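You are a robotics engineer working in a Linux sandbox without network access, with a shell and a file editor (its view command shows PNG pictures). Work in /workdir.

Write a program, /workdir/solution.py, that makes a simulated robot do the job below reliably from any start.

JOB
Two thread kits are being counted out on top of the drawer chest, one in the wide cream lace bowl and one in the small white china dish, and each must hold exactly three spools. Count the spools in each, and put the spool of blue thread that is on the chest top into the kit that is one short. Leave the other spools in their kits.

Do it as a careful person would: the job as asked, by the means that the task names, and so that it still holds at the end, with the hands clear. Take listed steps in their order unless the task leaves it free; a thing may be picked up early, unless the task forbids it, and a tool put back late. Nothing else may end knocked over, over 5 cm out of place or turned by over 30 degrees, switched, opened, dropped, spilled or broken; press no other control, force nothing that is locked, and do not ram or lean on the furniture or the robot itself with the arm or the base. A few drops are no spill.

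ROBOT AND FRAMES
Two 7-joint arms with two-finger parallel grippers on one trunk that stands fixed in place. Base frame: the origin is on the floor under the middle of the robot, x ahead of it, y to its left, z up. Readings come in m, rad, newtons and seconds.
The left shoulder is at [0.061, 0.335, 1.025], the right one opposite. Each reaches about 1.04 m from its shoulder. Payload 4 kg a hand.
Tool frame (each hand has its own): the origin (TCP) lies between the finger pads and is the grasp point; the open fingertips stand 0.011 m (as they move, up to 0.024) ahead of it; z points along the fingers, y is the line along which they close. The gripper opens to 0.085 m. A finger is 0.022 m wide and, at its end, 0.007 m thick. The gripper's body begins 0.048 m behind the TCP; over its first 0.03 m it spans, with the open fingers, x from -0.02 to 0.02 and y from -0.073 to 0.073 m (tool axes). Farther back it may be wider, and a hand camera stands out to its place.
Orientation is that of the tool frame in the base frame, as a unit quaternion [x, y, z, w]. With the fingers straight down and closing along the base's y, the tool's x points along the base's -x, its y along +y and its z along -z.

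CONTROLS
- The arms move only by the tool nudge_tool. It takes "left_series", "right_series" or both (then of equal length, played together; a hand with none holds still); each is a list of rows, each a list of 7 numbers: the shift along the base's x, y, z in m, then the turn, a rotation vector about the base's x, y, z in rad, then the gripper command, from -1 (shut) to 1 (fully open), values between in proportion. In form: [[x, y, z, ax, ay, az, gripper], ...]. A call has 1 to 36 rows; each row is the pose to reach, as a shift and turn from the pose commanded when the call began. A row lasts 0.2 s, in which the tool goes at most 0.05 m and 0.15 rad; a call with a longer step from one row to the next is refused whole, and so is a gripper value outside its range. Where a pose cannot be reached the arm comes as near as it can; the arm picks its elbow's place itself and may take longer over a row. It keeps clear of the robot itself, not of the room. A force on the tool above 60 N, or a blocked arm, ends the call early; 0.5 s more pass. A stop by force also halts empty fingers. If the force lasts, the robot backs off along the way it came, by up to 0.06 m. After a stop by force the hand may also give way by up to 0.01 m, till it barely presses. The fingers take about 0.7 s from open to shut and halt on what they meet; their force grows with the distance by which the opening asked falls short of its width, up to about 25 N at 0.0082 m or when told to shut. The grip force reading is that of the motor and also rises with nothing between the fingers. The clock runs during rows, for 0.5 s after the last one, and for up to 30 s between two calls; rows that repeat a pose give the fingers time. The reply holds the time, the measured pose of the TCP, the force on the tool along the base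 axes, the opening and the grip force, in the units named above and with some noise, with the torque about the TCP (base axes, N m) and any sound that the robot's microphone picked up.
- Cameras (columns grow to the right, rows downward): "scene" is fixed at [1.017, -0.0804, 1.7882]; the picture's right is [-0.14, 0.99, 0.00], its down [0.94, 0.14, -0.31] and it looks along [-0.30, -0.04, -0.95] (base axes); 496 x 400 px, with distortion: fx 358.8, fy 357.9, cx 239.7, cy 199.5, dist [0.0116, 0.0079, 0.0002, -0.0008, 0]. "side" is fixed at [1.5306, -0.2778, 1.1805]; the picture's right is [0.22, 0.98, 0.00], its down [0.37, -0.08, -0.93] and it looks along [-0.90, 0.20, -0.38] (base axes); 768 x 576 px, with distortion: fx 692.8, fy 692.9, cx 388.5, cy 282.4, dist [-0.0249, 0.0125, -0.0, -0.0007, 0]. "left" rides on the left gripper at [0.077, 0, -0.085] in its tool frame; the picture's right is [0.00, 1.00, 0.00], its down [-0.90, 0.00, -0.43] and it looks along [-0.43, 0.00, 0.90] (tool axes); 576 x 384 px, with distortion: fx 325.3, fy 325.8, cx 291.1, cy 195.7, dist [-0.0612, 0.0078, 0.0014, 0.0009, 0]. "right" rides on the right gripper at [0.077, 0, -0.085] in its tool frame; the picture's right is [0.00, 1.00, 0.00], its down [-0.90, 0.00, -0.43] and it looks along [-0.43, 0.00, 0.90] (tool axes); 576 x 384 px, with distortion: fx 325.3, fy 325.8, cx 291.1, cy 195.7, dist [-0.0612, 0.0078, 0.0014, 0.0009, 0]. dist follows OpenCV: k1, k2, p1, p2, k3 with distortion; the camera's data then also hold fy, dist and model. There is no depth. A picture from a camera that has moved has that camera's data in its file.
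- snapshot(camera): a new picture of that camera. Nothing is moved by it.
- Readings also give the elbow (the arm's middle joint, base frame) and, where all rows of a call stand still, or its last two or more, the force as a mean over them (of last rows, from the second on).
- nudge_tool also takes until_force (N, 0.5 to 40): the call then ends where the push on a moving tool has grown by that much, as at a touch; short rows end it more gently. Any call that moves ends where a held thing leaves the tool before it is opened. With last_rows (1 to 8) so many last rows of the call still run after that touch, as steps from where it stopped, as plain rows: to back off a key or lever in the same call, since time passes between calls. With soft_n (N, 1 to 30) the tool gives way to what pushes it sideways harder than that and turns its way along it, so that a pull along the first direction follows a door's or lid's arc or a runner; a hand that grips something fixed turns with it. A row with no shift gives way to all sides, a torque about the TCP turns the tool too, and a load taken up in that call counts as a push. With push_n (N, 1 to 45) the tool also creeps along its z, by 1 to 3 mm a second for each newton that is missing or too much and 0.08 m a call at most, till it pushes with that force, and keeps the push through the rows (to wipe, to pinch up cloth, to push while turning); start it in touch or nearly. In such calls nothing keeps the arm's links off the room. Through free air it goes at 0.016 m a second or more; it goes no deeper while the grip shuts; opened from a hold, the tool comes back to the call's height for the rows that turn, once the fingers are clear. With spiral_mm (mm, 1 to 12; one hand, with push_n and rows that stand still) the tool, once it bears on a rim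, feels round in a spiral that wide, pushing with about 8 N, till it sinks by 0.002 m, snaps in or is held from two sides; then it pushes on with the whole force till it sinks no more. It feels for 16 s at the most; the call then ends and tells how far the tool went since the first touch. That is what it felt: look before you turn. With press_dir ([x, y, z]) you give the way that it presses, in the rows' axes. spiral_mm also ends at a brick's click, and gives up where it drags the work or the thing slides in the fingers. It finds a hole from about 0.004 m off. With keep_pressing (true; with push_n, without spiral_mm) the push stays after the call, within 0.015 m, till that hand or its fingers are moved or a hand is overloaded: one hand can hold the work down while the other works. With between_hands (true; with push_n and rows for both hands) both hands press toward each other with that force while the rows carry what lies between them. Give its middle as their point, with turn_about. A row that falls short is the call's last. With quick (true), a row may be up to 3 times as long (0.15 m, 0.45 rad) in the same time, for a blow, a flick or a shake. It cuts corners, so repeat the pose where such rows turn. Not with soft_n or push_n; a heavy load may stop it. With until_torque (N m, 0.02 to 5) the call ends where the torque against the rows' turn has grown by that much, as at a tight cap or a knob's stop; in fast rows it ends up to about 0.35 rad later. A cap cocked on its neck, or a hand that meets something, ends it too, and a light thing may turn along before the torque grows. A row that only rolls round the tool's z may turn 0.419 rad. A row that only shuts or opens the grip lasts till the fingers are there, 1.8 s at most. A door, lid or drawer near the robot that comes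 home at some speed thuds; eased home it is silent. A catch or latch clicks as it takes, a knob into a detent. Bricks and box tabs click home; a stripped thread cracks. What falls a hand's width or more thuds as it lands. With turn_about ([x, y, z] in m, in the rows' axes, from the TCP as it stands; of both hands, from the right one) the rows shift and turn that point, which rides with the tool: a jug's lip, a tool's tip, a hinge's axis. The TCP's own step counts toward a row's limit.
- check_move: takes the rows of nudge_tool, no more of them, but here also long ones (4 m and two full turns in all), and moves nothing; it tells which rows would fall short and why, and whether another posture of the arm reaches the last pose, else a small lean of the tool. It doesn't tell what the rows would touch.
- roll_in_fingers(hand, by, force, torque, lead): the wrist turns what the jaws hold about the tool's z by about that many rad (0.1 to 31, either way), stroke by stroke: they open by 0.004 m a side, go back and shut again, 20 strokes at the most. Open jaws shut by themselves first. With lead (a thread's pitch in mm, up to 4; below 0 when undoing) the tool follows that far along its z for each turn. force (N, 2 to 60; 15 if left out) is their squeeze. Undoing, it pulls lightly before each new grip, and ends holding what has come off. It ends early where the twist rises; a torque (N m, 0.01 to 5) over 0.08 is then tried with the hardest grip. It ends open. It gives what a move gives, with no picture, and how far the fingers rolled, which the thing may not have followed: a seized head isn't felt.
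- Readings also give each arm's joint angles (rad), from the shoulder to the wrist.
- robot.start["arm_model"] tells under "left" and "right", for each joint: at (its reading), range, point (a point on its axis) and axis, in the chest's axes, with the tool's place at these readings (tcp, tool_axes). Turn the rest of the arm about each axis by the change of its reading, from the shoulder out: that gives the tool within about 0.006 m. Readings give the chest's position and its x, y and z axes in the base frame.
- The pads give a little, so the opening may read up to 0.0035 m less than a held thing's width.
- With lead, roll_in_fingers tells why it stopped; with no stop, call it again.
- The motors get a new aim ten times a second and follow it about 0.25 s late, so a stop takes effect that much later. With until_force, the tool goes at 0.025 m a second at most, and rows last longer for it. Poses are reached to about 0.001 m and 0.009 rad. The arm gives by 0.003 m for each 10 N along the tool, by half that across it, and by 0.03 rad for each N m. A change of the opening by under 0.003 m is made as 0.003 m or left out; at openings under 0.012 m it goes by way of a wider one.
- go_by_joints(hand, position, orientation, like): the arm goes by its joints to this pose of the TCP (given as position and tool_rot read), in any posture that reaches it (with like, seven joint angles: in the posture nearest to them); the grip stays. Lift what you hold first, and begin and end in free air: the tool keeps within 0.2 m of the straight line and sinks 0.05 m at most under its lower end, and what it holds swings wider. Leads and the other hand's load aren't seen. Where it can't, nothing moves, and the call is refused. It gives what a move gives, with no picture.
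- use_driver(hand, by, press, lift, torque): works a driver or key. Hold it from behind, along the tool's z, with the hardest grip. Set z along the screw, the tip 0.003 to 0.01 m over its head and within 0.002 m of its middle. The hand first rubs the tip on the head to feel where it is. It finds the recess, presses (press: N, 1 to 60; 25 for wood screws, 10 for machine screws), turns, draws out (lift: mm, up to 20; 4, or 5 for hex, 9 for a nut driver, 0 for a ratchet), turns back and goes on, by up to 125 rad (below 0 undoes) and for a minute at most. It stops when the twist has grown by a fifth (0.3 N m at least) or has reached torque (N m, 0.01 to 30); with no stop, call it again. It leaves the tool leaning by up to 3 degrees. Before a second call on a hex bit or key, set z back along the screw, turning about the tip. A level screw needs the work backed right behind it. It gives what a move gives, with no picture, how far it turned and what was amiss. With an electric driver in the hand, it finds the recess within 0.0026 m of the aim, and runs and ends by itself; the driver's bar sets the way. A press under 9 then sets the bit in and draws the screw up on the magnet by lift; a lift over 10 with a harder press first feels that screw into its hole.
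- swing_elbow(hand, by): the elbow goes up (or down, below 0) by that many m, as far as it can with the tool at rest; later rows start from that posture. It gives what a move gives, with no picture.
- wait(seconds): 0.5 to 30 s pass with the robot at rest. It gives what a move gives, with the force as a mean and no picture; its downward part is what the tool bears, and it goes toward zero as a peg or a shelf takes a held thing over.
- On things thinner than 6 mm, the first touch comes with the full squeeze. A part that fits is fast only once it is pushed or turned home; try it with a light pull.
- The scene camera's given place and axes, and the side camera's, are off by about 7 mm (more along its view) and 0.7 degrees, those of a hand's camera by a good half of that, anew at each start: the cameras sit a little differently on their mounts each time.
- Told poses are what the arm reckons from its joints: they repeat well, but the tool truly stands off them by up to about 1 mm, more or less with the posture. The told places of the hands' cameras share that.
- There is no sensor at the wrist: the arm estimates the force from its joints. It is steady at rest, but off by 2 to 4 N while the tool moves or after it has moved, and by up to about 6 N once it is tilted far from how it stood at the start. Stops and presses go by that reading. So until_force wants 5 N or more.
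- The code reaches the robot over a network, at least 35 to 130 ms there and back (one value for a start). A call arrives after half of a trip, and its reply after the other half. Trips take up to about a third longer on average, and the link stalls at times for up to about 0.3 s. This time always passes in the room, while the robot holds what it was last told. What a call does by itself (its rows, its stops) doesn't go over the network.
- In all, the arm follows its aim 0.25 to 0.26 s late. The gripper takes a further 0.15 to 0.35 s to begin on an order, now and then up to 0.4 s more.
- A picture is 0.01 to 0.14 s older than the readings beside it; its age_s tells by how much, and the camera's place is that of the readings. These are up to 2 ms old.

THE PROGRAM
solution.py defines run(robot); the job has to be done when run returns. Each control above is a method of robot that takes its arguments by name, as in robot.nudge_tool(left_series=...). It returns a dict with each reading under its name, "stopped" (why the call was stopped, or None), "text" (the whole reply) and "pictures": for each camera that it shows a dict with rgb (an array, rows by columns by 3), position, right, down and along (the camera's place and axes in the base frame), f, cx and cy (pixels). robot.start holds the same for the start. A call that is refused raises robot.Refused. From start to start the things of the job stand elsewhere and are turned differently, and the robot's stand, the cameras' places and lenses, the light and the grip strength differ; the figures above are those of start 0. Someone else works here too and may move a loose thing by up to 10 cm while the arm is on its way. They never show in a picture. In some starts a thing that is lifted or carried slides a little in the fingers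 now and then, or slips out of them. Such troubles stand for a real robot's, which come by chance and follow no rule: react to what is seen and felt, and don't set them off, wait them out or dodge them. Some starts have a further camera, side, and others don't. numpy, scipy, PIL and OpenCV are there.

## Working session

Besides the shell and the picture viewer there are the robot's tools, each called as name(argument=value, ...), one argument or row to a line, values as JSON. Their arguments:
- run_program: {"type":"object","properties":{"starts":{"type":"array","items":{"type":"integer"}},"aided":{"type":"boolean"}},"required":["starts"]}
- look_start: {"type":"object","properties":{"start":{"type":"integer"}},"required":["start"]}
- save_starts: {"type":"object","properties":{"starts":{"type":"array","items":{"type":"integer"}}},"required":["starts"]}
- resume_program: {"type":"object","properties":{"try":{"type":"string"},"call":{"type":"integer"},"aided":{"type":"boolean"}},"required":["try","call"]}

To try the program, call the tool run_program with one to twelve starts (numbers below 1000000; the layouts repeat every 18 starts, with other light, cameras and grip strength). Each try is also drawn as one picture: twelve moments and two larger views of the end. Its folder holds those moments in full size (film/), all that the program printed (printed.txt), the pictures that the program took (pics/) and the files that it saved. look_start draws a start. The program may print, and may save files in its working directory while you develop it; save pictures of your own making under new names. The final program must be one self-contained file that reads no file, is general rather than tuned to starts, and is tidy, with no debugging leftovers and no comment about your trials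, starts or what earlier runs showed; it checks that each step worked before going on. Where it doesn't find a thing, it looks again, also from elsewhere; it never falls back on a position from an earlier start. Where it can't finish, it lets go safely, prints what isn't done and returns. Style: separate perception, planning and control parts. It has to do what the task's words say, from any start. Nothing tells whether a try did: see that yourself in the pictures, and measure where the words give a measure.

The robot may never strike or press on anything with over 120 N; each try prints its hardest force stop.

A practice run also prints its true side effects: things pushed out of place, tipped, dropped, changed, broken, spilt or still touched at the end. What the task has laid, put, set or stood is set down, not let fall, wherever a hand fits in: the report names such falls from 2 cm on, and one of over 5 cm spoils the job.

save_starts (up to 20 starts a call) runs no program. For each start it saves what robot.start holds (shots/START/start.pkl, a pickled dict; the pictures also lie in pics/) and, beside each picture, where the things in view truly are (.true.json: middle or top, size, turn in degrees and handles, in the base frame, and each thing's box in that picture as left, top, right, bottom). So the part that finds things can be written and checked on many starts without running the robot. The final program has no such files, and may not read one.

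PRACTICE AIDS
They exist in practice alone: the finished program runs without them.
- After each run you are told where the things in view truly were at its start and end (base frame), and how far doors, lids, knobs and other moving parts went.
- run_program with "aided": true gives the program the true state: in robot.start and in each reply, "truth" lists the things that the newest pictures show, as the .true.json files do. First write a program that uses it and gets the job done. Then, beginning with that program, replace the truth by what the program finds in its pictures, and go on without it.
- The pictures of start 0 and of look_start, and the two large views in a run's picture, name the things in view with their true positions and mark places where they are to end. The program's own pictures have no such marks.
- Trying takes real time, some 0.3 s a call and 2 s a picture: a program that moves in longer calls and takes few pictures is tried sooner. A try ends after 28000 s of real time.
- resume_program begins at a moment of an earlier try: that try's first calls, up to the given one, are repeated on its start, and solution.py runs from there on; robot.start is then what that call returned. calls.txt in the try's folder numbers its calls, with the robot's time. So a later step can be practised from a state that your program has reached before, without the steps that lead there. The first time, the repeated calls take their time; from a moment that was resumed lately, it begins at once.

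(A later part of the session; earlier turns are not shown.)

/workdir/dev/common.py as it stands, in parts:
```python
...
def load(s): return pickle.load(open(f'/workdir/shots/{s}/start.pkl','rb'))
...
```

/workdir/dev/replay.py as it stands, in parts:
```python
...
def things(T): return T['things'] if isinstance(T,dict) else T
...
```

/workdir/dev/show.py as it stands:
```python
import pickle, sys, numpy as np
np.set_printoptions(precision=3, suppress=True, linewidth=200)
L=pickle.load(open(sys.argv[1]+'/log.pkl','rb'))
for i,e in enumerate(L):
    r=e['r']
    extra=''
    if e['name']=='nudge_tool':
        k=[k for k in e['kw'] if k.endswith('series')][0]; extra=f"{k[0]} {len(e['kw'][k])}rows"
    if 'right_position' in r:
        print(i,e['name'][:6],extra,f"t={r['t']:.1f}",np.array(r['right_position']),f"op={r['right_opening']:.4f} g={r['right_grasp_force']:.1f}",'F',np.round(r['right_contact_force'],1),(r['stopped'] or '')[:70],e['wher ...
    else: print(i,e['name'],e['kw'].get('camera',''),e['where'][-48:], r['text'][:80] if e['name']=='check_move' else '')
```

run_program(
  starts=[1,2,3,4,5,6,7,8],
  aided=true,
)

```text
start 1: the program ran to its end; ended at 63 s after 32 calls; force stops 0; side effects: none; picture: runs/007_start1/film.png
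truly, at the start (base frame, m): thread spool middle [0.561, -0.09, 0.787], turned -160.0 degrees; lace bowl middle [0.899, -0.078, 0.778], turned -33.0 degrees; tumbler ruler middle [0.695, 0.201, 0.859], turned -17.0 degrees; wrought easel middle [0.702, 0.214, 0.887], turned -17.0 degrees; large lace snowflake middle [0.48, 0.043, 0.763], turned -33.0 degrees; quilted placemat middle [0.674, 0.147, 0.761], its own corners [[0.422, 0.104, 0.762], [0.79, -0.063, 0.762], [0.931, 0.199, 0.762], [0.554, 0.357, 0.762]], 100% lying open; small lace snowflake middle [0.58, 0.008, 0.763], turned -40.0 degrees; thread spool middle [0.761, -0.258, 0.796], turned -44.0 degrees; christmas stocking middle [0.715, -0.078, 0.762], its own corners [[0.561, 0.093, 0.763], [0.74, -0.272, 0.762], [0.803, 0.091, 0.763], [0.649, 0.118, 0.764]], 100% lying open; top chest drawer middle [0.663, -0.001, 0.684], slid to 0.0 (shut 0.0, open 0.344); thread spool middle [0.77, -0.226, 0.796], turned -45.0 degrees; bead dish middle [0.774, -0.244, 0.779], turned -45.0 degrees; thread spool middle [0.793, -0.248, 0.795], turned -45.0 degrees
truly, at the end (base frame, m): thread spool middle [0.885, -0.098, 0.789], turned -175.0 degrees; lace bowl middle [0.899, -0.078, 0.778], turned -33.0 degrees; thread spool middle [0.761, -0.258, 0.796], turned -44.0 degrees; thread spool middle [0.77, -0.226, 0.796], turned -45.0 degrees; thread spool middle [0.793, -0.248, 0.795], turned -45.0 degrees; bead dish middle [0.774, -0.244, 0.779], turned -45.0 degrees; wrought easel middle [0.702, 0.214, 0.887], turned -17.0 degrees; christmas stocking middle [0.715, -0.078, 0.762], its own corners [[0.561, 0.093, 0.763], [0.74, -0.272, 0.762], [0.803, 0.091, 0.763], [0.649, 0.118, 0.764]], 100% lying open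; tumbler ruler middle [0.695, 0.201, 0.859], turned -17.0 degrees
truly, parts that move: top chest drawer slides from 0 (shut) to 344 (open) mm: 0 at the start, 0 to 0 on the way, 0 at the end; second chest drawer slides from 0 (shut) to 344 (open) mm: 0 at the start, 0 to 0 on the way, 0 at the end; third chest drawer slides from 0 (shut) to 344 (open) mm: 0 at the start, 0 to 0 on the way, 0 at the end
Counted 2 in the lace bowl, 3 in the china dish.
Done: the blue spool stands in the lace bowl, and each kit holds 3 spools.

start 2: the program ran to its end; ended at 65 s after 33 calls; force stops 0; side effects: none; picture: runs/007_start2/film.png
truly, at the start (base frame, m): thread spool middle [0.653, -0.049, 0.787], turned -124.0 degrees; lace bowl middle [0.934, -0.042, 0.778], turned -33.0 degrees; large lace snowflake middle [0.515, 0.078, 0.763], turned -33.0 degrees; tumbler ruler middle [0.73, 0.237, 0.859], turned -17.0 degrees; small lace snowflake middle [0.615, 0.044, 0.763], turned -40.0 degrees; wrought easel middle [0.737, 0.249, 0.887], turned -17.0 degrees; quilted placemat middle [0.709, 0.182, 0.761], its own corners [[0.457, 0.14, 0.762], [0.825, -0.028, 0.762], [0.966, 0.235, 0.762], [0.59, 0.392, 0.762]], 100% lying open
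truly, at the end (base frame, m): thread spool middle [0.918, -0.058, 0.789], turned -128.0 degrees; lace bowl middle [0.934, -0.042, 0.778], turned -33.0 degrees; thread spool middle [0.796, -0.222, 0.796], turned -44.0 degrees; thread spool middle [0.806, -0.191, 0.796], turned -43.0 degrees; thread spool middle [0.829, -0.213, 0.795], turned -45.0 degrees; bead dish middle [0.81, -0.208, 0.779], turned -45.0 degrees; wrought easel middle [0.737, 0.249, 0.887], turned -17.0 degrees
truly, parts that move: top chest drawer slides from 0 (shut) to 344 (open) mm: 0 at the start, 0 to 0 on the way, 0 at the end; second chest drawer slides from 0 (shut) to 344 (open) mm: 0 at the start, 0 to 0 on the way, 0 at the end; third chest drawer slides from 0 (shut) to 344 (open) mm: 0 at the start, 0 to 0 on the way, 0 at the end
Counted 2 in the lace bowl, 3 in the china dish.
Done: the blue spool stands in the lace bowl, and each kit holds 3 spools.

start 3: the program ran to its end; ended at 63 s after 32 calls; force stops 0; side effects: none; picture: runs/007_start3/film.png
truly, at the start (base frame, m): thread spool middle [0.513, -0.068, 0.787], turned -25.0 degrees; lace bowl middle [0.899, -0.078, 0.778], turned -33.0 degrees; wrought easel middle [0.702, 0.214, 0.887], turned -17.0 degrees; tumbler ruler middle [0.695, 0.201, 0.859], turned -17.0 degrees; large lace snowflake middle [0.48, 0.043, 0.763], turned -33.0 degrees; quilted placemat middle [0.674, 0.147, 0.761], its own corners [[0.422, 0.104, 0.762], [0.79, -0.063, 0.762], [0.931, 0.199, 0.762], [0.554, 0.357, 0.762]], 100% lying open; small lace snowflake middle [0.58, 0.008, 0.763], turned -40.0 degrees; top chest drawer middle [0.663, -0.001, 0.684], slid to 0.0 (shut 0.0, open 0.344); christmas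 stocking middle [0.715, -0.078, 0.762], its own corners [[0.561, 0.093, 0.763], [0.74, -0.272, 0.762], [0.803, 0.091, 0.763], [0.649, 0.118, 0.764]], 100% lying open; thread spool middle [0.761, -0.257, 0.796], turned -44.0 degrees
truly, at the end (base frame, m): thread spool middle [0.882, -0.094, 0.789], turned -44.0 degrees; lace bowl middle [0.899, -0.078, 0.778], turned -33.0 degrees; thread spool middle [0.761, -0.257, 0.796], turned -44.0 degrees; thread spool middle [0.77, -0.226, 0.796], turned -46.0 degrees; thread spool middle [0.793, -0.248, 0.795], turned -45.0 degrees; bead dish middle [0.774, -0.244, 0.779], turned -45.0 degrees; wrought easel middle [0.702, 0.214, 0.887], turned -17.0 degrees; christmas stocking middle [0.715, -0.078, 0.762], its own corners [[0.561, 0.093, 0.763], [0.74, -0.272, 0.762], [0.803, 0.091, 0.763], [0.649, 0.118, 0.764]], 100% lying open; tumbler ruler middle [0.695, 0.201, 0.859], turned -17.0 degrees
truly, parts that move: top chest drawer slides from 0 (shut) to 344 (open) mm: 0 at the start, 0 to 0 on the way, 0 at the end; second chest drawer slides from 0 (shut) to 344 (open) mm: 0 at the start, 0 to 0 on the way, 0 at the end; third chest drawer slides from 0 (shut) to 344 (open) mm: 0 at the start, 0 to 0 on the way, 0 at the end
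Counted 2 in the lace bowl, 3 in the china dish.
Done: the blue spool stands in the lace bowl, and each kit holds 3 spools.

start 4: the program ran to its end; ended at 63 s after 32 calls; force stops 0; side effects: none; picture: runs/007_start4/film.png
truly, at the start (base frame, m): thread spool middle [0.575, -0.19, 0.787], turned -179.0 degrees; lace bowl middle [0.934, -0.184, 0.778], turned -33.0 degrees; large lace snowflake middle [0.515, -0.063, 0.763], turned -33.0 degrees; small lace snowflake middle [0.616, -0.098, 0.763], turned -40.0 degrees; tumbler ruler middle [0.73, 0.095, 0.859], turned -17.0 degrees; wrought easel middle [0.737, 0.108, 0.887], turned -17.0 degrees; quilted placemat middle [0.709, 0.041, 0.761], its own corners [[0.458, -0.002, 0.762], [0.825, -0.169, 0.762], [0.966, 0.093, 0.762], [0.59, 0.251, 0.762]], 100% lying open
truly, at the end (base frame, m): thread spool middle [0.92, -0.201, 0.789], turned 176.0 degrees; lace bowl middle [0.934, -0.184, 0.778], turned -33.0 degrees; thread spool middle [0.796, -0.364, 0.796], turned -44.0 degrees; thread spool middle [0.806, -0.332, 0.796], turned -46.0 degrees; small lace snowflake middle [0.616, -0.098, 0.763], turned -40.0 degrees; bead dish middle [0.81, -0.35, 0.779], turned -45.0 degrees; thread spool middle [0.828, -0.354, 0.795], turned -45.0 degrees; christmas stocking middle [0.75, -0.184, 0.762], its own corners [[0.596, -0.013, 0.763], [0.776, -0.378, 0.762], [0.838, -0.015, 0.763], [0.685, 0.012, 0.764]], 100% lying open; large lace snowflake middle [0.515, -0.063, 0.763], turned -33.0 degrees
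truly, parts that move: top chest drawer slides from 0 (shut) to 344 (open) mm: 0 at the start, 0 to 0 on the way, 0 at the end; second chest drawer slides from 0 (shut) to 344 (open) mm: 0 at the start, 0 to 0 on the way, 0 at the end; third chest drawer slides from 0 (shut) to 344 (open) mm: 0 at the start, 0 to 0 on the way, 0 at the end
Counted 2 in the lace bowl, 3 in the china dish.
Done: the blue spool stands in the lace bowl, and each kit holds 3 spools.

start 5: the program ran to its end; ended at 66 s after 33 calls; force stops 0; side effects: none; picture: runs/007_start5/film.png
truly, at the start (base frame, m): thread spool middle [0.535, -0.082, 0.787], turned 114.0 degrees; lace bowl middle [0.899, -0.078, 0.778], turned -33.0 degrees; wrought easel middle [0.702, 0.214, 0.887], turned -17.0 degrees; tumbler ruler middle [0.695, 0.201, 0.859], turned -17.0 degrees; large lace snowflake middle [0.48, 0.043, 0.763], turned -33.0 degrees; quilted placemat middle [0.674, 0.147, 0.761], its own corners [[0.422, 0.104, 0.762], [0.79, -0.063, 0.762], [0.931, 0.199, 0.762], [0.554, 0.357, 0.762]], 100% lying open; small lace snowflake middle [0.58, 0.008, 0.763], turned -40.0 degrees; thread spool middle [0.761, -0.258, 0.796], turned -44.0 degrees; christmas stocking middle [0.715, -0.078, 0.762], its own corners [[0.561, 0.093, 0.763], [0.74, -0.272, 0.762], [0.803, 0.091, 0.763], [0.649, 0.118, 0.764]], 100% lying open
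truly, at the end (base frame, m): thread spool middle [0.881, -0.096, 0.789], turned 92.0 degrees; lace bowl middle [0.899, -0.078, 0.778], turned -33.0 degrees; thread spool middle [0.761, -0.258, 0.796], turned -44.0 degrees; thread spool middle [0.77, -0.226, 0.796], turned -46.0 degrees; thread spool middle [0.793, -0.248, 0.795], turned -45.0 degrees; bead dish middle [0.774, -0.244, 0.779], turned -45.0 degrees; wrought easel middle [0.702, 0.214, 0.887], turned -17.0 degrees; christmas stocking middle [0.715, -0.078, 0.762], its own corners [[0.561, 0.093, 0.763], [0.74, -0.272, 0.762], [0.803, 0.091, 0.763], [0.649, 0.118, 0.764]], 100% lying open; tumbler ruler middle [0.695, 0.201, 0.859], turned -17.0 degrees
truly, parts that move: top chest drawer slides from 0 (shut) to 344 (open) mm: 0 at the start, 0 to 0 on the way, 0 at the end; second chest drawer slides from 0 (shut) to 344 (open) mm: 0 at the start, 0 to 0 on the way, 0 at the end; third chest drawer slides from 0 (shut) to 344 (open) mm: 0 at the start, 0 to 0 on the way, 0 at the end
Counted 2 in the lace bowl, 3 in the china dish.
Done: the blue spool stands in the lace bowl, and each kit holds 3 spools.

start 6: the program ran to its end; ended at 66 s after 33 calls; force stops 0; side effects: none; picture: runs/007_start6/film.png
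truly, at the start (base frame, m): thread spool middle [0.549, -0.086, 0.787], turned 80.0 degrees; lace bowl middle [0.899, -0.078, 0.778], turned -33.0 degrees; thread spool middle [0.761, -0.258, 0.796], turned -44.0 degrees; thread spool middle [0.77, -0.226, 0.796], turned -46.0 degrees; large lace snowflake middle [0.48, 0.043, 0.763], turned -33.0 degrees; tumbler ruler middle [0.695, 0.201, 0.859], turned -17.0 degrees; bead dish middle [0.774, -0.244, 0.779], turned -45.0 degrees; thread spool middle [0.793, -0.248, 0.795], turned -45.0 degrees; wrought easel middle [0.702, 0.214, 0.887], turned -17.0 degrees; small lace snowflake middle [0.58, 0.008, 0.763], turned -40.0 degrees; christmas stocking middle [0.715, -0.078, 0.762], its own corners [[0.561, 0.093, 0.763], [0.74, -0.272, 0.762], [0.803, 0.091, 0.763], [0.649, 0.118, 0.764]], 100% lying open; quilted placemat middle [0.674, 0.147, 0.761], its own corners [[0.422, 0.104, 0.762], [0.79, -0.063, 0.762], [0.931, 0.199, 0.762], [0.554, 0.357, 0.762]], 100% lying open
truly, at the end (base frame, m): thread spool middle [0.886, -0.096, 0.789], turned 64.0 degrees; lace bowl middle [0.899, -0.078, 0.778], turned -33.0 degrees; thread spool middle [0.761, -0.258, 0.796], turned -44.0 degrees; thread spool middle [0.77, -0.226, 0.796], turned -46.0 degrees; thread spool middle [0.793, -0.248, 0.795], turned -45.0 degrees; bead dish middle [0.774, -0.244, 0.779], turned -45.0 degrees; wrought easel middle [0.702, 0.214, 0.887], turned -17.0 degrees; christmas stocking middle [0.715, -0.078, 0.762], its own corners [[0.561, 0.093, 0.763], [0.74, -0.272, 0.762], [0.803, 0.091, 0.763], [0.649, 0.118, 0.764]], 100% lying open; tumbler ruler middle [0.695, 0.201, 0.859], turned -17.0 degrees
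truly, parts that move: top chest drawer slides from 0 (shut) to 344 (open) mm: 0 at the start, 0 to 0 on the way, 0 at the end; second chest drawer slides from 0 (shut) to 344 (open) mm: 0 at the start, 0 to 0 on the way, 0 at the end; third chest drawer slides from 0 (shut) to 344 (open) mm: 0 at the start, 0 to 0 on the way, 0 at the end
Counted 2 in the lace bowl, 3 in the china dish.
Done: the blue spool stands in the lace bowl, and each kit holds 3 spools.

start 7: the program ran to its end; ended at 67 s after 33 calls; force stops 0; side effects: none; picture: runs/007_start7/film.png
truly, at the start (base frame, m): thread spool middle [0.563, -0.109, 0.787], turned 48.0 degrees; lace bowl middle [0.899, -0.078, 0.778], turned -33.0 degrees; tumbler ruler middle [0.695, 0.201, 0.859], turned -17.0 degrees; wrought easel middle [0.702, 0.214, 0.887], turned -17.0 degrees; large lace snowflake middle [0.48, 0.043, 0.763], turned -33.0 degrees; quilted placemat middle [0.674, 0.147, 0.761], its own corners [[0.422, 0.104, 0.762], [0.79, -0.063, 0.762], [0.931, 0.199, 0.762], [0.554, 0.357, 0.762]], 100% lying open; small lace snowflake middle [0.58, 0.008, 0.763], turned -40.0 degrees; thread spool middle [0.761, -0.257, 0.796], turned -44.0 degrees; thread spool middle [0.77, -0.226, 0.796], turned -46.0 degrees; top chest drawer middle [0.663, -0.001, 0.684], slid to 0.0 (shut 0.0, open 0.344); christmas stocking middle [0.715, -0.078, 0.762], its own corners [[0.561, 0.093, 0.763], [0.74, -0.272, 0.762], [0.803, 0.091, 0.763], [0.649, 0.118, 0.764]], 100% lying open; bead dish middle [0.774, -0.244, 0.779], turned -45.0 degrees; thread spool middle [0.793, -0.248, 0.795], turned -45.0 degrees
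truly, at the end (base frame, m): thread spool middle [0.882, -0.094, 0.789], turned 36.0 degrees; lace bowl middle [0.899, -0.078, 0.778], turned -33.0 degrees; thread spool middle [0.761, -0.257, 0.796], turned -44.0 degrees; thread spool middle [0.77, -0.226, 0.796], turned -46.0 degrees; thread spool middle [0.793, -0.248, 0.795], turned -45.0 degrees; bead dish middle [0.774, -0.244, 0.779], turned -45.0 degrees; wrought easel middle [0.702, 0.214, 0.887], turned -17.0 degrees; christmas stocking middle [0.715, -0.078, 0.762], its own corners [[0.561, 0.093, 0.763], [0.74, -0.272, 0.762], [0.803, 0.091, 0.763], [0.649, 0.118, 0.764]], 100% lying open; tumbler ruler middle [0.695, 0.201, 0.859], turned -17.0 degrees
truly, parts that move: top chest drawer slides from 0 (shut) to 344 (open) mm: 0 at the start, 0 to 0 on the way, 0 at the end; second chest drawer slides from 0 (shut) to 344 (open) mm: 0 at the start, 0 to 0 on the way, 0 at the end; third chest drawer slides from 0 (shut) to 344 (open) mm: 0 at the start, 0 to 0 on the way, 0 at the end
Counted 2 in the lace bowl, 3 in the china dish.
Done: the blue spool stands in the lace bowl, and each kit holds 3 spools.

start 8: the program ran to its end; ended at 67 s after 32 calls; force stops 0; side effects: none; picture: runs/007_start8/film.png
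truly, at the start (base frame, m): thread spool middle [0.605, -0.085, 0.787], turned -73.0 degrees; lace bowl middle [0.97, -0.078, 0.778], turned -33.0 degrees; large lace snowflake middle [0.551, 0.043, 0.763], turned -33.0 degrees; small lace snowflake middle [0.651, 0.008, 0.763], turned -40.0 degrees; tumbler ruler middle [0.765, 0.201, 0.859], turned -17.0 degrees; wrought easel middle [0.773, 0.214, 0.887], turned -17.0 degrees; quilted placemat middle [0.745, 0.147, 0.761], its own corners [[0.493, 0.104, 0.762], [0.861, -0.063, 0.762], [1.001, 0.199, 0.762], [0.625, 0.357, 0.762]], 100% lying open
truly, at the end (base frame, m): thread spool middle [0.951, -0.096, 0.789], turned -82.0 degrees; lace bowl middle [0.97, -0.078, 0.778], turned -33.0 degrees; thread spool middle [0.831, -0.257, 0.796], turned -44.0 degrees; thread spool middle [0.841, -0.226, 0.796], turned -45.0 degrees; bead dish middle [0.845, -0.244, 0.779], turned -45.0 degrees; thread spool middle [0.864, -0.249, 0.795], turned -45.0 degrees
truly, parts that move: top chest drawer slides from 0 (shut) to 344 (open) mm: 0 at the start, 0 to 0 on the way, 0 at the end; second chest drawer slides from 0 (shut) to 344 (open) mm: 0 at the start, 0 to 0 on the way, 0 at the end; third chest drawer slides from 0 (shut) to 344 (open) mm: 0 at the start, 0 to 0 on the way, 0 at the end
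Counted 2 in the lace bowl, 3 in the china dish.
Done: the blue spool stands in the lace bowl, and each kit holds 3 spools.
```

```bash
cd /workdir && python3 dev/replay.py runs/007_start{1,2,3,4,5,6,7,8} | grep -v "Counted\|Done\|china" | awk '/==/{printf "\n%s\n",$0;next}{printf "%s | ",$0}' | sed 's/lace bowl/B/g; s/err mm//g; s/  */ /g' | cut -c1-900; for i in 1 2 3 4 5 6 7 8; do python3 dev/show.py runs/007_start$i | grep "lower_until" | cut -c1-110; done
```

```text
== runs/007_start1
6 B 2 [-2.6 -1.3] top 0.766 | 8 blue True [-0.2 -1.9 -0.8] top 0.7592 | 10 blue True [ 1.1 0. -1.6] top 0.7584 | 15 hold [-0.0046 0. 0.0157] [-0.5 -0.2 -0.8] top 0.7592 | 17 hold [-0.0048 0. 0.0156] [-0.5 -0.6 -0.9] top 0.7592 | 17 B 2 [-3.6 -1.3] top 0.7592 | 19 hold [-0.0048 0. 0.0156] [-0.4 -0.6 -0.8] top 0.7592 | 19 B 2 [-2.6 -1.3] top 0.7592 | 21 hold [-0.0049 0. 0.0153] [-0. -0.8 -0.8] top 0.7592 | 27 blue True [-0.7 -1. -0.8] top 0.7592 | 31 B 3 [-2.6 -0.3] top 0.7592 | mount [-0.0062 0.0004 -0.0002] | 
== runs/007_start2
6 B 2 [-1.5 -0.8] top 0.7662 | 8 blue True [-1.9 0.3 -0. ] top 0.76 | 10 blue True [-0.9 -0.8 1.6] top 0.7616 | 16 hold [-0.0054 0. 0.0167] [ 1.2 0. -0.6] top 0.7594 | 18 hold [-0.0054 0. 0.0166] [ 0.9 -0.3 -0.3] top 0.7594 | 18 B 2 [-3.5 -1.8] top 0.7595 | 20 hold [-0.0052 0. 0.0162] [ 0.3 -0. -0.4] top 0.7595 | 20 B 2 [-1.5 -1.8] top 0.7596 | 22 hold [-0.0053 0. 0.0164] [-0.1 -0.4 -0.8] top 0.7596 | 28 blue True [-1.5 -0.1 -0.5] top 0.7595 | 32 B 3 [-1.5 -0.8] top 0.7595 | mount [ 0.0014 -0.003 -0.0046] | 
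== runs/007_start3
6 B 2 [-2.5 0.7] top 0.7637 | 8 blue True [-0.9 0.2 -0.5] top 0.7595 | 10 blue True [-0.1 0.2 -0.5] top 0.7595 | 15 hold [-0.0052 0. 0.0166] [-0.2 -0.2 -0.8] top 0.7592 | 17 hold [-0.0051 0. 0.0165] [-0.8 0.2 -0.5] top 0.7592 | 17 B 2 [-3.5 0.7] top 0.7592 | 19 hold [-0.0046 0. 0.0166] [-0.6 -0.2 -0.4] top 0.7592 | 19 B 2 [-2.5 -0.3] top 0.7592 | 21 hold [-0.0047 0. 0.0163] [ 0. 0.2 -0.1] top 0.7592 | 27 blue True [-0.2 0.4 -0.8] top 0.7592 | 31 B 3 [-2.5 0.7] top 0.7592 | mount [ 0.0014 -0.0002 0.0034] | 
== runs/007_start4
6 B 2 [-0.5 3.5] top 0.7666 | 8 blue True [-1. 0.5 1.4] top 0.7614 | 10 blue True [0.4 3. 0.5] top 0.7605 | 15 hold [-0.0052 0. 0.0159] [0.2 1.6 1.4] top 0.7609 | 17 hold [-0.0051 0. 0.0157] [0.6 1.2 2. ] top 0.7609 | 17 B 2 [-0.5 3.5] top 0.7609 | 19 hold [-0.005 0. 0.0157] [1. 1.8 2.2] top 0.7609 | 19 B 2 [0.5 1.5] top 0.761 | 21 hold [-0.005 0. 0.0156] [0.5 1.3 2.3] top 0.761 | 27 blue True [1.9 2.8 1. ] top 0.761 | 31 B 3 [-0.5 3.5] top 0.7611 | mount [ 0.0004 0.0006 -0.0002] | 
== runs/007_start5
6 B 2 [-0.1 -0.1] top 0.7681 | 8 blue True [1. 0.6 3.9] top 0.7639 | 10 blue True [ 0.5 -1.1 2.4] top 0.7624 | 16 hold [-0.0058 0. 0.0164] [ 0.8 -0.1 0.2] top 0.7602 | 18 hold [-0.0059 0. 0.0166] [ 1.1 -0.4 0. ] top 0.7602 | 18 B 2 [-1.1 -1.1] top 0.7605 | 20 hold [-0.0058 0. 0.0166] [ 1.1 -0.9 -0.4] top 0.7605 | 20 B 2 [-0.1 -1.1] top 0.7612 | 22 hold [-0.0056 0. 0.0161] [ 0.1 -1.2 0.6] top 0.7612 | 28 blue True [ 2.3 -0.1 1.2] top 0.7612 | 32 B 3 [-0.1 -1.1] top 0.7607 | mount [ 0.0036 -0.0026 -0.0002] | 
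== runs/007_start6
6 B 2 [-1.2 -0.7] top 0.7645 | 8 blue True [ 1.4 0.1 -0.3] top 0.7597 | 10 blue True [ 0.3 0.3 -1.1] top 0.7589 | 16 hold [-0.0049 0. 0.0167] [-0.4 -0.9 0. ] top 0.7594 | 18 hold [-0.0052 0. 0.0162] [ 0.1 -0.8 -0.8] top 0.7594 | 18 B 2 [-2.2 -0.7] top 0.7595 | 20 hold [-0.005 0. 0.0161] [-0.4 -0.9 -0.3] top 0.7595 | 20 B 2 [-1.2 -0.7] top 0.7595 | 22 hold [-0.0048 0. 0.0163] [-0.7 -0.6 -0.7] top 0.7595 | 28 blue True [ 2.5 -0.5 -0.5] top 0.7595 | 32 B 3 [-1.2 -0.7] top 0.7596 | mount [-0.0014 0.0014 0.0018] | 
== runs/007_start7
6 B 2 [ 0.2 -0.7] top 0.7658 | 8 blue True [ 0.6 -0.8 -0.2] top 0.7598 | 10 blue True [ 1.4 2.1 -1.2] top 0.7588 | 16 hold [-0.0049 0. 0.0165] [0.2 0.7 1.3] top 0.7606 | 18 hold [-0.0048 0. 0.0162] [0.8 1.1 1.6] top 0.7606 | 18 B 2 [-1.8 -0.7] top 0.7607 | 20 hold [-0.0049 0. 0.0164] [0.7 0.9 1.3] top 0.7607 | 20 B 2 [-0.8 -0.7] top 0.761 | 22 hold [-0.005 0. 0.0167] [1.4 1.4 1. ] top 0.761 | 28 blue True [ 1. -1.4 1. ] top 0.761 | 32 B 3 [-0.8 -0.7] top 0.7609 | mount [ 0.002 -0.0028 0.0006] | 
== runs/007_start8
6 B 2 [-2.7 -0.4] top 0.7653 | 8 blue True [-0.1 -0.1 -0.3] top 0.7597 | 10 blue True [ 0.1 0.7 -1.4] top 0.7586 | 15 hold [-0.006 0. 0.0162] [-0.1 -0.8 -1.8] top 0.7582 | 17 hold [-0.0054 0. 0.0162] [-0.2 -0.2 -2. ] top 0.7582 | 17 B 2 [-2.7 -0.4] top 0.7583 | 19 hold [-0.0058 0. 0.0161] [-0.3 -0.3 -1.5] top 0.7583 | 19 B 2 [-1.7 -0.4] top 0.7584 | 21 hold [-0.0054 0. 0.0158] [-0.1 -0.8 -1.4] top 0.7584 | 27 blue True [ 0.7 -0.4 -1.6] top 0.7584 | 31 B 3 [-1.7 -0.4] top 0.7585 | mount [-0.0022 -0.0028 0.0026] | 
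22 nudge_ r 13rows t=48.8 [ 0.878 -0.103  0.802] op=0.0304 g=30.9 F [-1.1  0.8  5.6] stopped in row 10 (right 
23 nudge_ r 13rows t=49.4 [ 0.911 -0.065  0.803] op=0.0303 g=40.4 F [ 0.4 -2.6  2.4] stopped in row 11 (right 
22 nudge_ r 13rows t=48.2 [ 0.874 -0.1    0.803] op=0.0304 g=21.9 F [-1.8  1.6  3.8] stopped in row 10 (right 
22 nudge_ r 13rows t=47.8 [ 0.913 -0.206  0.806] op=0.0304 g=34.1 F [-1.7 -1.2  0.4] stopped in row 8 (right h
23 nudge_ r 13rows t=50.7 [ 0.874 -0.102  0.804] op=0.0303 g=21.6 F [2.2 1.2 0. ] stopped in row 11 (right han
23 nudge_ r 13rows t=51.3 [ 0.879 -0.103  0.803] op=0.0304 g=25.9 F [-0.8 -0.6  0.3] stopped in row 10 (right 
23 nudge_ r 13rows t=51.8 [ 0.877 -0.1    0.804] op=0.0304 g=28.6 F [-0.8 -1.3  1. ] stopped in row 10 (right 
22 nudge_ r 13rows t=50.0 [ 0.944 -0.102  0.802] op=0.0304 g=27.0 F [-0.6  1.4  0.4] stopped in row 11 (right 
```

```bash
cd /workdir && cat > dev/events.py <<'EOF'
import pickle, sys, numpy as np
from replay import things
np.set_printoptions(precision=3, suppress=True, linewidth=200)
for f in sys.argv[1:]:
    L=pickle.load(open(f+'/log.pkl','rb'))
    out=[]
    for i,e in enumerate(L):
        r=e['r']
        if 'carry' in e['where'] and 'right_grasp_force' in r: out.append(f"{r['right_grasp_force']:.0f}")
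        if r.get('stopped') and 'lower_until' not in e['where']: out.append(f"[{i}:{r['stopped']}]")
        extra=[l for l in r['text'].split('\n') if l and not l.startswith(('t:','left_','right_','chest'))]
        if extra and e['name']!='snapshot' and 'lower_until' not in e['where']: out.append(f"<{i}:{extra}>")
    print(f[-12:],' '.join(out))
EOF
python3 dev/events.py runs/007_start{1,2,3,4,5,6,7,8} runs/006*; python3 - <<'EOF'
import pickle,json
L=pickle.load(open('/workdir/runs/007_start1/log.pkl','rb'))
print(json.dumps(L[14]['r']['truth'])[:900]); print(L[13]['r'].keys())
EOF
```

```text
s/007_start1 <0:["left joints allow a turn about the tool's z of: [0.349, -5.76]"]> <2:["right joints allow a turn about the tool's z of: [4.014, -4.014]"]> <4:["right joints allow a turn about the tool's z of: [5.411, -5.411]"]> <6:["right joints allow a turn about the tool's z of: [3.316, -4.363]"]> <8:["right joints allow a turn about the tool's z of: [5.76, -3.316]"]> <10:["right joints allow a turn about the tool's z of: [5.934, -4.189]"]> <12:["right joints allow a turn about the tool's z of: [5.934, -4.189]"]> 31 <13:["right joints allow a turn about the tool's z of: [5.934, -3.491]"]> 31 <15:["right joints allow a turn about the tool's z of: [5.236, -3.316]"]> 31 <17:["right joints allow a turn about the tool's z of: [4.887, -3.316]"]> 30 <19:["right joints allow a turn about the tool's z of: [4.538, -2.967]"]> 31 <21:["right joints allow a turn about the tool's z of: [4.712, -2.967]"]> <23:["right joints allow a turn about the tool's z of: [4.712, -2.967]"]> <24:["right joints allow a turn about the tool's z of: [4.887, -3.142]"]> <25:["right joints allow a turn about the tool's z of: [3.84, -4.014]"]> <27:["right joints allow a turn about the tool's z of: [4.189, -4.189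]"]> <29:["right joints allow a turn about the tool's z of: [5.411, -5.411]"]> <31:["right joints allow a turn about the tool's z of: [3.142, -4.014]"]>
s/007_start2 <0:["left joints allow a turn about the tool's z of: [0.349, -5.76]"]> <2:["right joints allow a turn about the tool's z of: [3.84, -3.84]"]> <4:["right joints allow a turn about the tool's z of: [5.585, -5.585]"]> <6:["right joints allow a turn about the tool's z of: [3.316, -2.967]"]> <8:["right joints allow a turn about the tool's z of: [5.934, -4.538]"]> <10:["right joints allow a turn about the tool's z of: [5.934, -5.236]"]> <12:["right joints allow a turn about the tool's z of: [5.934, -5.236]"]> <13:["right joints allow a turn about the tool's z of: [5.934, -5.236]"]> 41 <14:["right joints allow a turn about the tool's z of: [5.934, -5.585]"]> 41 <16:["right joints allow a turn about the tool's z of: [5.061, -3.491]"]> 41 <18:["right joints allow a turn about the tool's z of: [4.538, -2.967]"]> 41 <20:["right joints allow a turn about the tool's z of: [4.363, -2.618]"]> 41 <22:["right joints allow a turn about the tool's z of: [4.363, -2.618]"]> <24:["right joints allow a turn about the tool's z of: [4.363, -2.618]"]> <25:["right joints allow a turn about the tool's z of: [4.538, -2.967]"]> <26:["right joints allow a turn about the tool's z of: [3.84, -3.84]"]> <28:["right joints allow a turn about the tool's z of: [3.84, -3.84]"]> <30:["right joints allow a turn about the tool's z of: [5.585, -5.585]"]> <32:["right joints allow a turn about the tool's z of: [3.142, -3.142]"]>
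s/007_start3 <0:["left joints allow a turn about the tool's z of: [0.349, -5.934]"]> <2:["right joints allow a turn about the tool's z of: [4.014, -4.014]"]> <4:["right joints allow a turn about the tool's z of: [5.411, -5.411]"]> <6:["right joints allow a turn about the tool's z of: [4.363, -4.189]"]> <8:["right joints allow a turn about the tool's z of: [5.76, -3.316]"]> <10:["right joints allow a turn about the tool's z of: [5.934, -4.014]"]> <12:["right joints allow a turn about the tool's z of: [5.934, -4.014]"]> 22 <13:["right joints allow a turn about the tool's z of: [5.934, -3.491]"]> 22 <15:["right joints allow a turn about the tool's z of: [5.236, -3.316]"]> 22 <17:["right joints allow a turn about the tool's z of: [4.887, -3.316]"]> 22 <19:["right joints allow a turn about the tool's z of: [4.538, -2.967]"]> 21 <21:["right joints allow a turn about the tool's z of: [4.712, -2.967]"]> <23:["right joints allow a turn about the tool's z of: [4.712, -2.967]"]> <24:["right joints allow a turn about the tool's z of: [4.887, -3.142]"]> <25:["right joints allow a turn about the tool's z of: [3.84, -4.014]"]> <27:["right joints allow a turn about the tool's z of: [4.189, -4.189]"]> <29:["right joints allow a turn about the tool's z of: [5.411, -5.411]"]> <31:["right joints allow a turn about the tool's z of: [2.967, -4.014]"]>
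s/007_start4 <0:["left joints allow a turn about the tool's z of: [0.698, -5.585]"]> <2:["right joints allow a turn about the tool's z of: [4.014, -4.014]"]> <4:["right joints allow a turn about the tool's z of: [5.585, -5.411]"]> <6:["right joints allow a turn about the tool's z of: [4.189, -4.189]"]> <8:["right joints allow a turn about the tool's z of: [5.76, -3.316]"]> <10:["right joints allow a turn about the tool's z of: [5.934, -4.014]"]> <12:["right joints allow a turn about the tool's z of: [5.934, -4.014]"]> 35 <13:["right joints allow a turn about the tool's z of: [5.934, -3.491]"]> 35 <15:["right joints allow a turn about the tool's z of: [5.061, -2.967]"]> 35 <17:["right joints allow a turn about the tool's z of: [4.712, -2.618]"]> 35 <19:["right joints allow a turn about the tool's z of: [4.363, -2.618]"]> 35 <21:["right joints allow a turn about the tool's z of: [4.538, -2.618]"]> <23:["right joints allow a turn about the tool's z of: [4.538, -2.618]"]> <24:["right joints allow a turn about the tool's z of: [4.712, -2.793]"]> <25:["right joints allow a turn about the tool's z of: [3.84, -3.84]"]> <27:["right joints allow a turn about the tool's z of: [4.014, -4.014]"]> <29:["right joints allow a turn about the tool's z of: [5.585, -5.585]"]> <31:["right joints allow a turn about the tool's z of: [2.967, -4.014]"]>
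s/007_start5 <0:["left joints allow a turn about the tool's z of: [0.175, -5.934]"]> <2:["right joints allow a turn about the tool's z of: [4.189, -4.189]"]> <4:["right joints allow a turn about the tool's z of: [5.411, -5.411]"]> <6:["right joints allow a turn about the tool's z of: [3.316, -4.538]"]> <8:["right joints allow a turn about the tool's z of: [5.76, -3.316]"]> <10:["right joints allow a turn about the tool's z of: [5.934, -4.014]"]> <12:["right joints allow a turn about the tool's z of: [5.934, -4.014]"]> <13:["right joints allow a turn about the tool's z of: [5.934, -4.014]"]> 22 <14:["right joints allow a turn about the tool's z of: [5.934, -3.491]"]> 22 <16:["right joints allow a turn about the tool's z of: [5.236, -3.316]"]> 22 <18:["right joints allow a turn about the tool's z of: [4.887, -3.142]"]> 22 <20:["right joints allow a turn about the tool's z of: [4.538, -3.316]"]> 22 <22:["right joints allow a turn about the tool's z of: [4.712, -3.316]"]> <24:["right joints allow a turn about the tool's z of: [4.712, -3.316]"]> <25:["right joints allow a turn about the tool's z of: [4.887, -3.491]"]> <26:["right joints allow a turn about the tool's z of: [3.84, -4.014]"]> <28:["right joints allow a turn about the tool's z of: [4.014, -4.014]"]> <30:["right joints allow a turn about the tool's z of: [5.411, -5.411]"]> <32:["right joints allow a turn about the tool's z of: [2.967, -4.014]"]>
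s/007_start6 <0:["left joints allow a turn about the tool's z of: [0.524, -5.76]"]> <2:["right joints allow a turn about the tool's z of: [4.014, -4.014]"]> <4:["right joints allow a turn about the tool's z of: [5.411, -5.411]"]> <6:["right joints allow a turn about the tool's z of: [3.316, -4.363]"]> <8:["right joints allow a turn about the tool's z of: [5.76, -3.316]"]> <10:["right joints allow a turn about the tool's z of: [5.934, -4.014]"]> <12:["right joints allow a turn about the tool's z of: [5.934, -4.014]"]> <13:["right joints allow a turn about the tool's z of: [5.934, -4.014]"]> 27 <14:["right joints allow a turn about the tool's z of: [5.934, -3.491]"]> 27 <16:["right joints allow a turn about the tool's z of: [6.283, -5.236]"]> 27 <18:["right joints allow a turn about the tool's z of: [4.887, -3.316]"]> 27 <20:["right joints allow a turn about the tool's z of: [4.538, -2.967]"]> 26 <22:["right joints allow a turn about the tool's z of: [4.712, -2.967]"]> <24:["right joints allow a turn about the tool's z of: [4.712, -2.967]"]> <25:["right joints allow a turn about the tool's z of: [4.887, -3.142]"]> <26:["right joints allow a turn about the tool's z of: [3.84, -4.014]"]> <28:["right joints allow a turn about the tool's z of: [4.189, -4.014]"]> <30:["right joints allow a turn about the tool's z of: [5.411, -5.411]"]> <32:["right joints allow a turn about the tool's z of: [3.142, -4.014]"]>
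s/007_start7 <0:["left joints allow a turn about the tool's z of: [0.349, -5.934]"]> <2:["right joints allow a turn about the tool's z of: [4.014, -4.014]"]> <4:["right joints allow a turn about the tool's z of: [5.411, -5.411]"]> <6:["right joints allow a turn about the tool's z of: [3.316, -4.363]"]> <8:["right joints allow a turn about the tool's z of: [5.76, -3.316]"]> <10:["right joints allow a turn about the tool's z of: [5.934, -4.189]"]> <12:["right joints allow a turn about the tool's z of: [5.934, -4.189]"]> <13:["right joints allow a turn about the tool's z of: [5.934, -4.189]"]> 29 <14:["right joints allow a turn about the tool's z of: [5.934, -3.491]"]> 29 <16:["right joints allow a turn about the tool's z of: [5.236, -3.316]"]> 29 <18:["right joints allow a turn about the tool's z of: [4.887, -3.316]"]> 29 <20:["right joints allow a turn about the tool's z of: [4.538, -2.967]"]> 29 <22:["right joints allow a turn about the tool's z of: [4.712, -2.967]"]> <24:["right joints allow a turn about the tool's z of: [4.712, -2.967]"]> <25:["right joints allow a turn about the tool's z of: [4.887, -3.142]"]> <26:["right joints allow a turn about the tool's z of: [3.84, -4.014]"]> <28:["right joints allow a turn about the tool's z of: [4.189, -4.014]"]> <30:["right joints allow a turn about the tool's z of: [5.411, -5.411]"]> <32:["right joints allow a turn about the tool's z of: [3.142, -4.014]"]>
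s/007_start8 <0:["left joints allow a turn about the tool's z of: [0.524, -5.76]"]> <2:["right joints allow a turn about the tool's z of: [3.84, -3.84]"]> <4:["right joints allow a turn about the tool's z of: [4.712, -4.712]"]> <6:["right joints allow a turn about the tool's z of: [4.014, -4.363]"]> <8:["right joints allow a turn about the tool's z of: [6.283, -1.047]"]> <10:["right joints allow a turn about the tool's z of: [6.283, -1.745]"]> <12:["right joints allow a turn about the tool's z of: [6.283, -1.745]"]> 27 <13:["right joints allow a turn about the tool's z of: [6.283, -1.571]"]> 27 <15:["right joints allow a turn about the tool's z of: [4.887, -3.316]"]> 26 <17:["right joints allow a turn about the tool's z of: [4.538, -2.793]"]> 27 <19:["right joints allow a turn about the tool's z of: [4.189, -1.92]"]> 26 <21:["right joints allow a turn about the tool's z of: [4.189, -1.92]"]> <23:["right joints allow a turn about the tool's z of: [4.189, -1.92]"]> <24:["right joints allow a turn about the tool's z of: [4.538, -2.967]"]> <25:["right joints allow a turn about the tool's z of: [3.84, -3.665]"]> <27:["right joints allow a turn about the tool's z of: [3.84, -3.84]"]> <29:["right joints allow a turn about the tool's z of: [5.934, -4.538]"]> <31:["right joints allow a turn about the tool's z of: [4.014, -2.967]"]>
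s/006_start0 <0:["left joints allow a turn about the tool's z of: [0.524, -5.585]"]> <2:["right joints allow a turn about the tool's z of: [3.84, -3.84]"]> <4:["right joints allow a turn about the tool's z of: [5.76, -5.585]"]> <6:["right joints allow a turn about the tool's z of: [4.189, -4.189]"]> <8:["right joints allow a turn about the tool's z of: [6.283, -1.222]"]> <10:["right joints allow a turn about the tool's z of: [6.283, -2.094]"]> <12:["right joints allow a turn about the tool's z of: [6.283, -2.094]"]> <13:["right joints allow a turn about the tool's z of: [6.283, -2.094]"]> 25 <14:["right joints allow a turn about the tool's z of: [6.283, -1.745]"]> 24 <16:["right joints allow a turn about the tool's z of: [4.887, -1.047]"]> 25 <18:["right joints allow a turn about the tool's z of: [4.538, -2.967]"]> 24 <20:["right joints allow a turn about the tool's z of: [4.363, -2.967]"]> 25 <22:["right joints allow a turn about the tool's z of: [4.363, -2.967]"]> <24:["right joints allow a turn about the tool's z of: [4.363, -2.967]"]> <25:["right joints allow a turn about the tool's z of: [4.712, -3.142]"]> <26:["right joints allow a turn about the tool's z of: [3.84, -3.84]"]> <28:["right joints allow a turn about the tool's z of: [3.84, -3.84]"]> <30:["right joints allow a turn about the tool's z of: [5.585, -4.538]"]> <32:["right joints allow a turn about the tool's z of: [4.014, -2.967]"]>
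s/006_start9 <0:["left joints allow a turn about the tool's z of: [0.349, -5.76]"]> <2:["right joints allow a turn about the tool's z of: [3.84, -3.84]"]> <4:["right joints allow a turn about the tool's z of: [4.712, -4.712]"]> <6:["right joints allow a turn about the tool's z of: [4.363, -4.363]"]> <8:["right joints allow a turn about the tool's z of: [6.283, -0.175]"]> <10:["right joints allow a turn about the tool's z of: [6.283, -0.873]"]> <12:["right joints allow a turn about the tool's z of: [6.283, -0.873]"]> <13:["right joints allow a turn about the tool's z of: [6.283, -0.873]"]> 32 <14:["right joints allow a turn about the tool's z of: [6.283, -0.873]"]> 32 <16:["right joints allow a turn about the tool's z of: [5.411, -0.873]"]> 32 <18:["right joints allow a turn about the tool's z of: [5.061, -1.047]"]> 32 <20:["right joints allow a turn about the tool's z of: [4.712, -1.222]"]> 32 <22:["right joints allow a turn about the tool's z of: [4.712, -1.222]"]> <24:["right joints allow a turn about the tool's z of: [4.887, -1.222]"]> <25:["right joints allow a turn about the tool's z of: [5.061, -1.047]"]> <26:["right joints allow a turn about the tool's z of: [3.84, -3.84]"]> <28:["right joints allow a turn about the tool's z of: [3.84, -3.84]"]> <30:["right joints allow a turn about the tool's z of: [6.109, -2.618]"]> <32:["right joints allow a turn about the tool's z of: [4.189, -2.793]"]>
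[{"name": "thread spool", "centre": [0.563, -0.09, 0.834], "size": [0.031, 0.03, 0.054], "yaw": -160.0, "tilt": 0, "foot_top_z": [0.807, 0.861]}, {"name": "lace bowl", "centre": [0.899, -0.078, 0.778], "size": [0.217, 0.217, 0.037], "yaw": -33.0, "tilt": 0, "foot_top_z": [0.76, 0.797]}, {"name": "small lace snowflake", "centre": [0.58, 0.008, 0.763], "size": [0.1, 0.087, 0.002], "yaw": -40.0, "tilt": 1, "foot_top_z": [0.76, 0.767]}, {"name": "christmas stocking", "centre": [0.715, -0.078, 0.762], "corners": [[0.803, 0.091, 0.763], [0.561, 0.119, 0.763], [0.64, -0.192, 0.761], [0.762, -0.271, 0.762]], "top_z": 0.769, "own_corners": [[0.561, 0.093, 0.763], [0.74, -0.272, 0.762], [0.803, 0.091, 0.763], [0.649, 0.118, 0.764]], "lies_open": 1.0}, {"name": "large lace snowflake", "centre": [0.48, 0.043, 0.763], "size": [0.138, 0.138, 0.002], "yaw": -33.0, "tilt": 0, "foot_top_z": [0.76, 0.767]
dict_keys(['stopped', 'text', 't', 'left_position', 'left_tool_rot', 'left_contact_force', 'left_wrist_torque', 'left_opening', 'left_grasp_force', 'left_joint angles', 'left_elbow', 'right_position', 'right_tool_rot', 'right_contact_force', 'right_wrist_torque', 'right_opening', 'right_grasp_force', 'right_joint angles', 'right_elbow', "right joints allow a turn about the tool's z of", 'chest position', 'chest axes', 'truth', 'pictures'])
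```

```bash
cd /workdir && cat > dev/events.py <<'EOF'
import pickle, sys, numpy as np
from replay import things
np.set_printoptions(precision=3, suppress=True, linewidth=200)
for f in sys.argv[1:]:
    L=pickle.load(open(f+'/log.pkl','rb'))
    out=[]
    for i,e in enumerate(L):
        r=e['r']
        if 'carry' in e['where'] and 'right_grasp_force' in r: out.append(f"{r['right_grasp_force']:.0f}")
        if r.get('stopped') and 'changed by as much' not in r['stopped']: out.append(f"[{i}:{r['stopped']}]")
        extra=[l for l in r['text'].split('\n') if l and not l.startswith(('t:','left','right','chest','stopped'))]
        if extra and e['name'] not in('snapshot','check_move'): out.append(f"<{i}:{extra}>")
        if e['name']=='snapshot' and 'put_into>view' in e['where'] and r.get('truth'):
            t=min([t for t in things(r['truth']) if t['name']=='thread spool'],key=lambda t:np.linalg.norm(np.array(t['centre'])-e['tcp']))
            out.append(f"({t['tilt']}°,{1000*(t['centre'][2]-e['tcp'][2]):.0f})")
    print(f[-12:],' '.join(out)[:500])
EOF
python3 dev/events.py runs/007_start{1,2,3,4,5,6,7,8}
```

```text
s/007_start1 31 (0°,-13) 31 (0°,-13) 31 (0°,-13) 30 (0°,-13) 31
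s/007_start2 41 (0°,-14) 41 (0°,-15) 41 (0°,-14) 41 (0°,-14) 41
s/007_start3 22 (0°,-14) 22 (0°,-14) 22 (0°,-14) 22 (0°,-14) 21
s/007_start4 35 (1°,-16) 35 (1°,-16) 35 (1°,-16) 35 (1°,-16) 35
s/007_start5 22 (0°,-15) 22 (0°,-15) 22 (0°,-15) 22 (1°,-15) 22
s/007_start6 27 (0°,-15) 27 (0°,-14) 27 (0°,-14) 27 (0°,-14) 26
s/007_start7 29 (0°,-16) 29 (0°,-16) 29 (0°,-16) 29 (0°,-16) 29
s/007_start8 27 (0°,-13) 27 (0°,-13) 26 (0°,-13) 27 (0°,-13) 26
```

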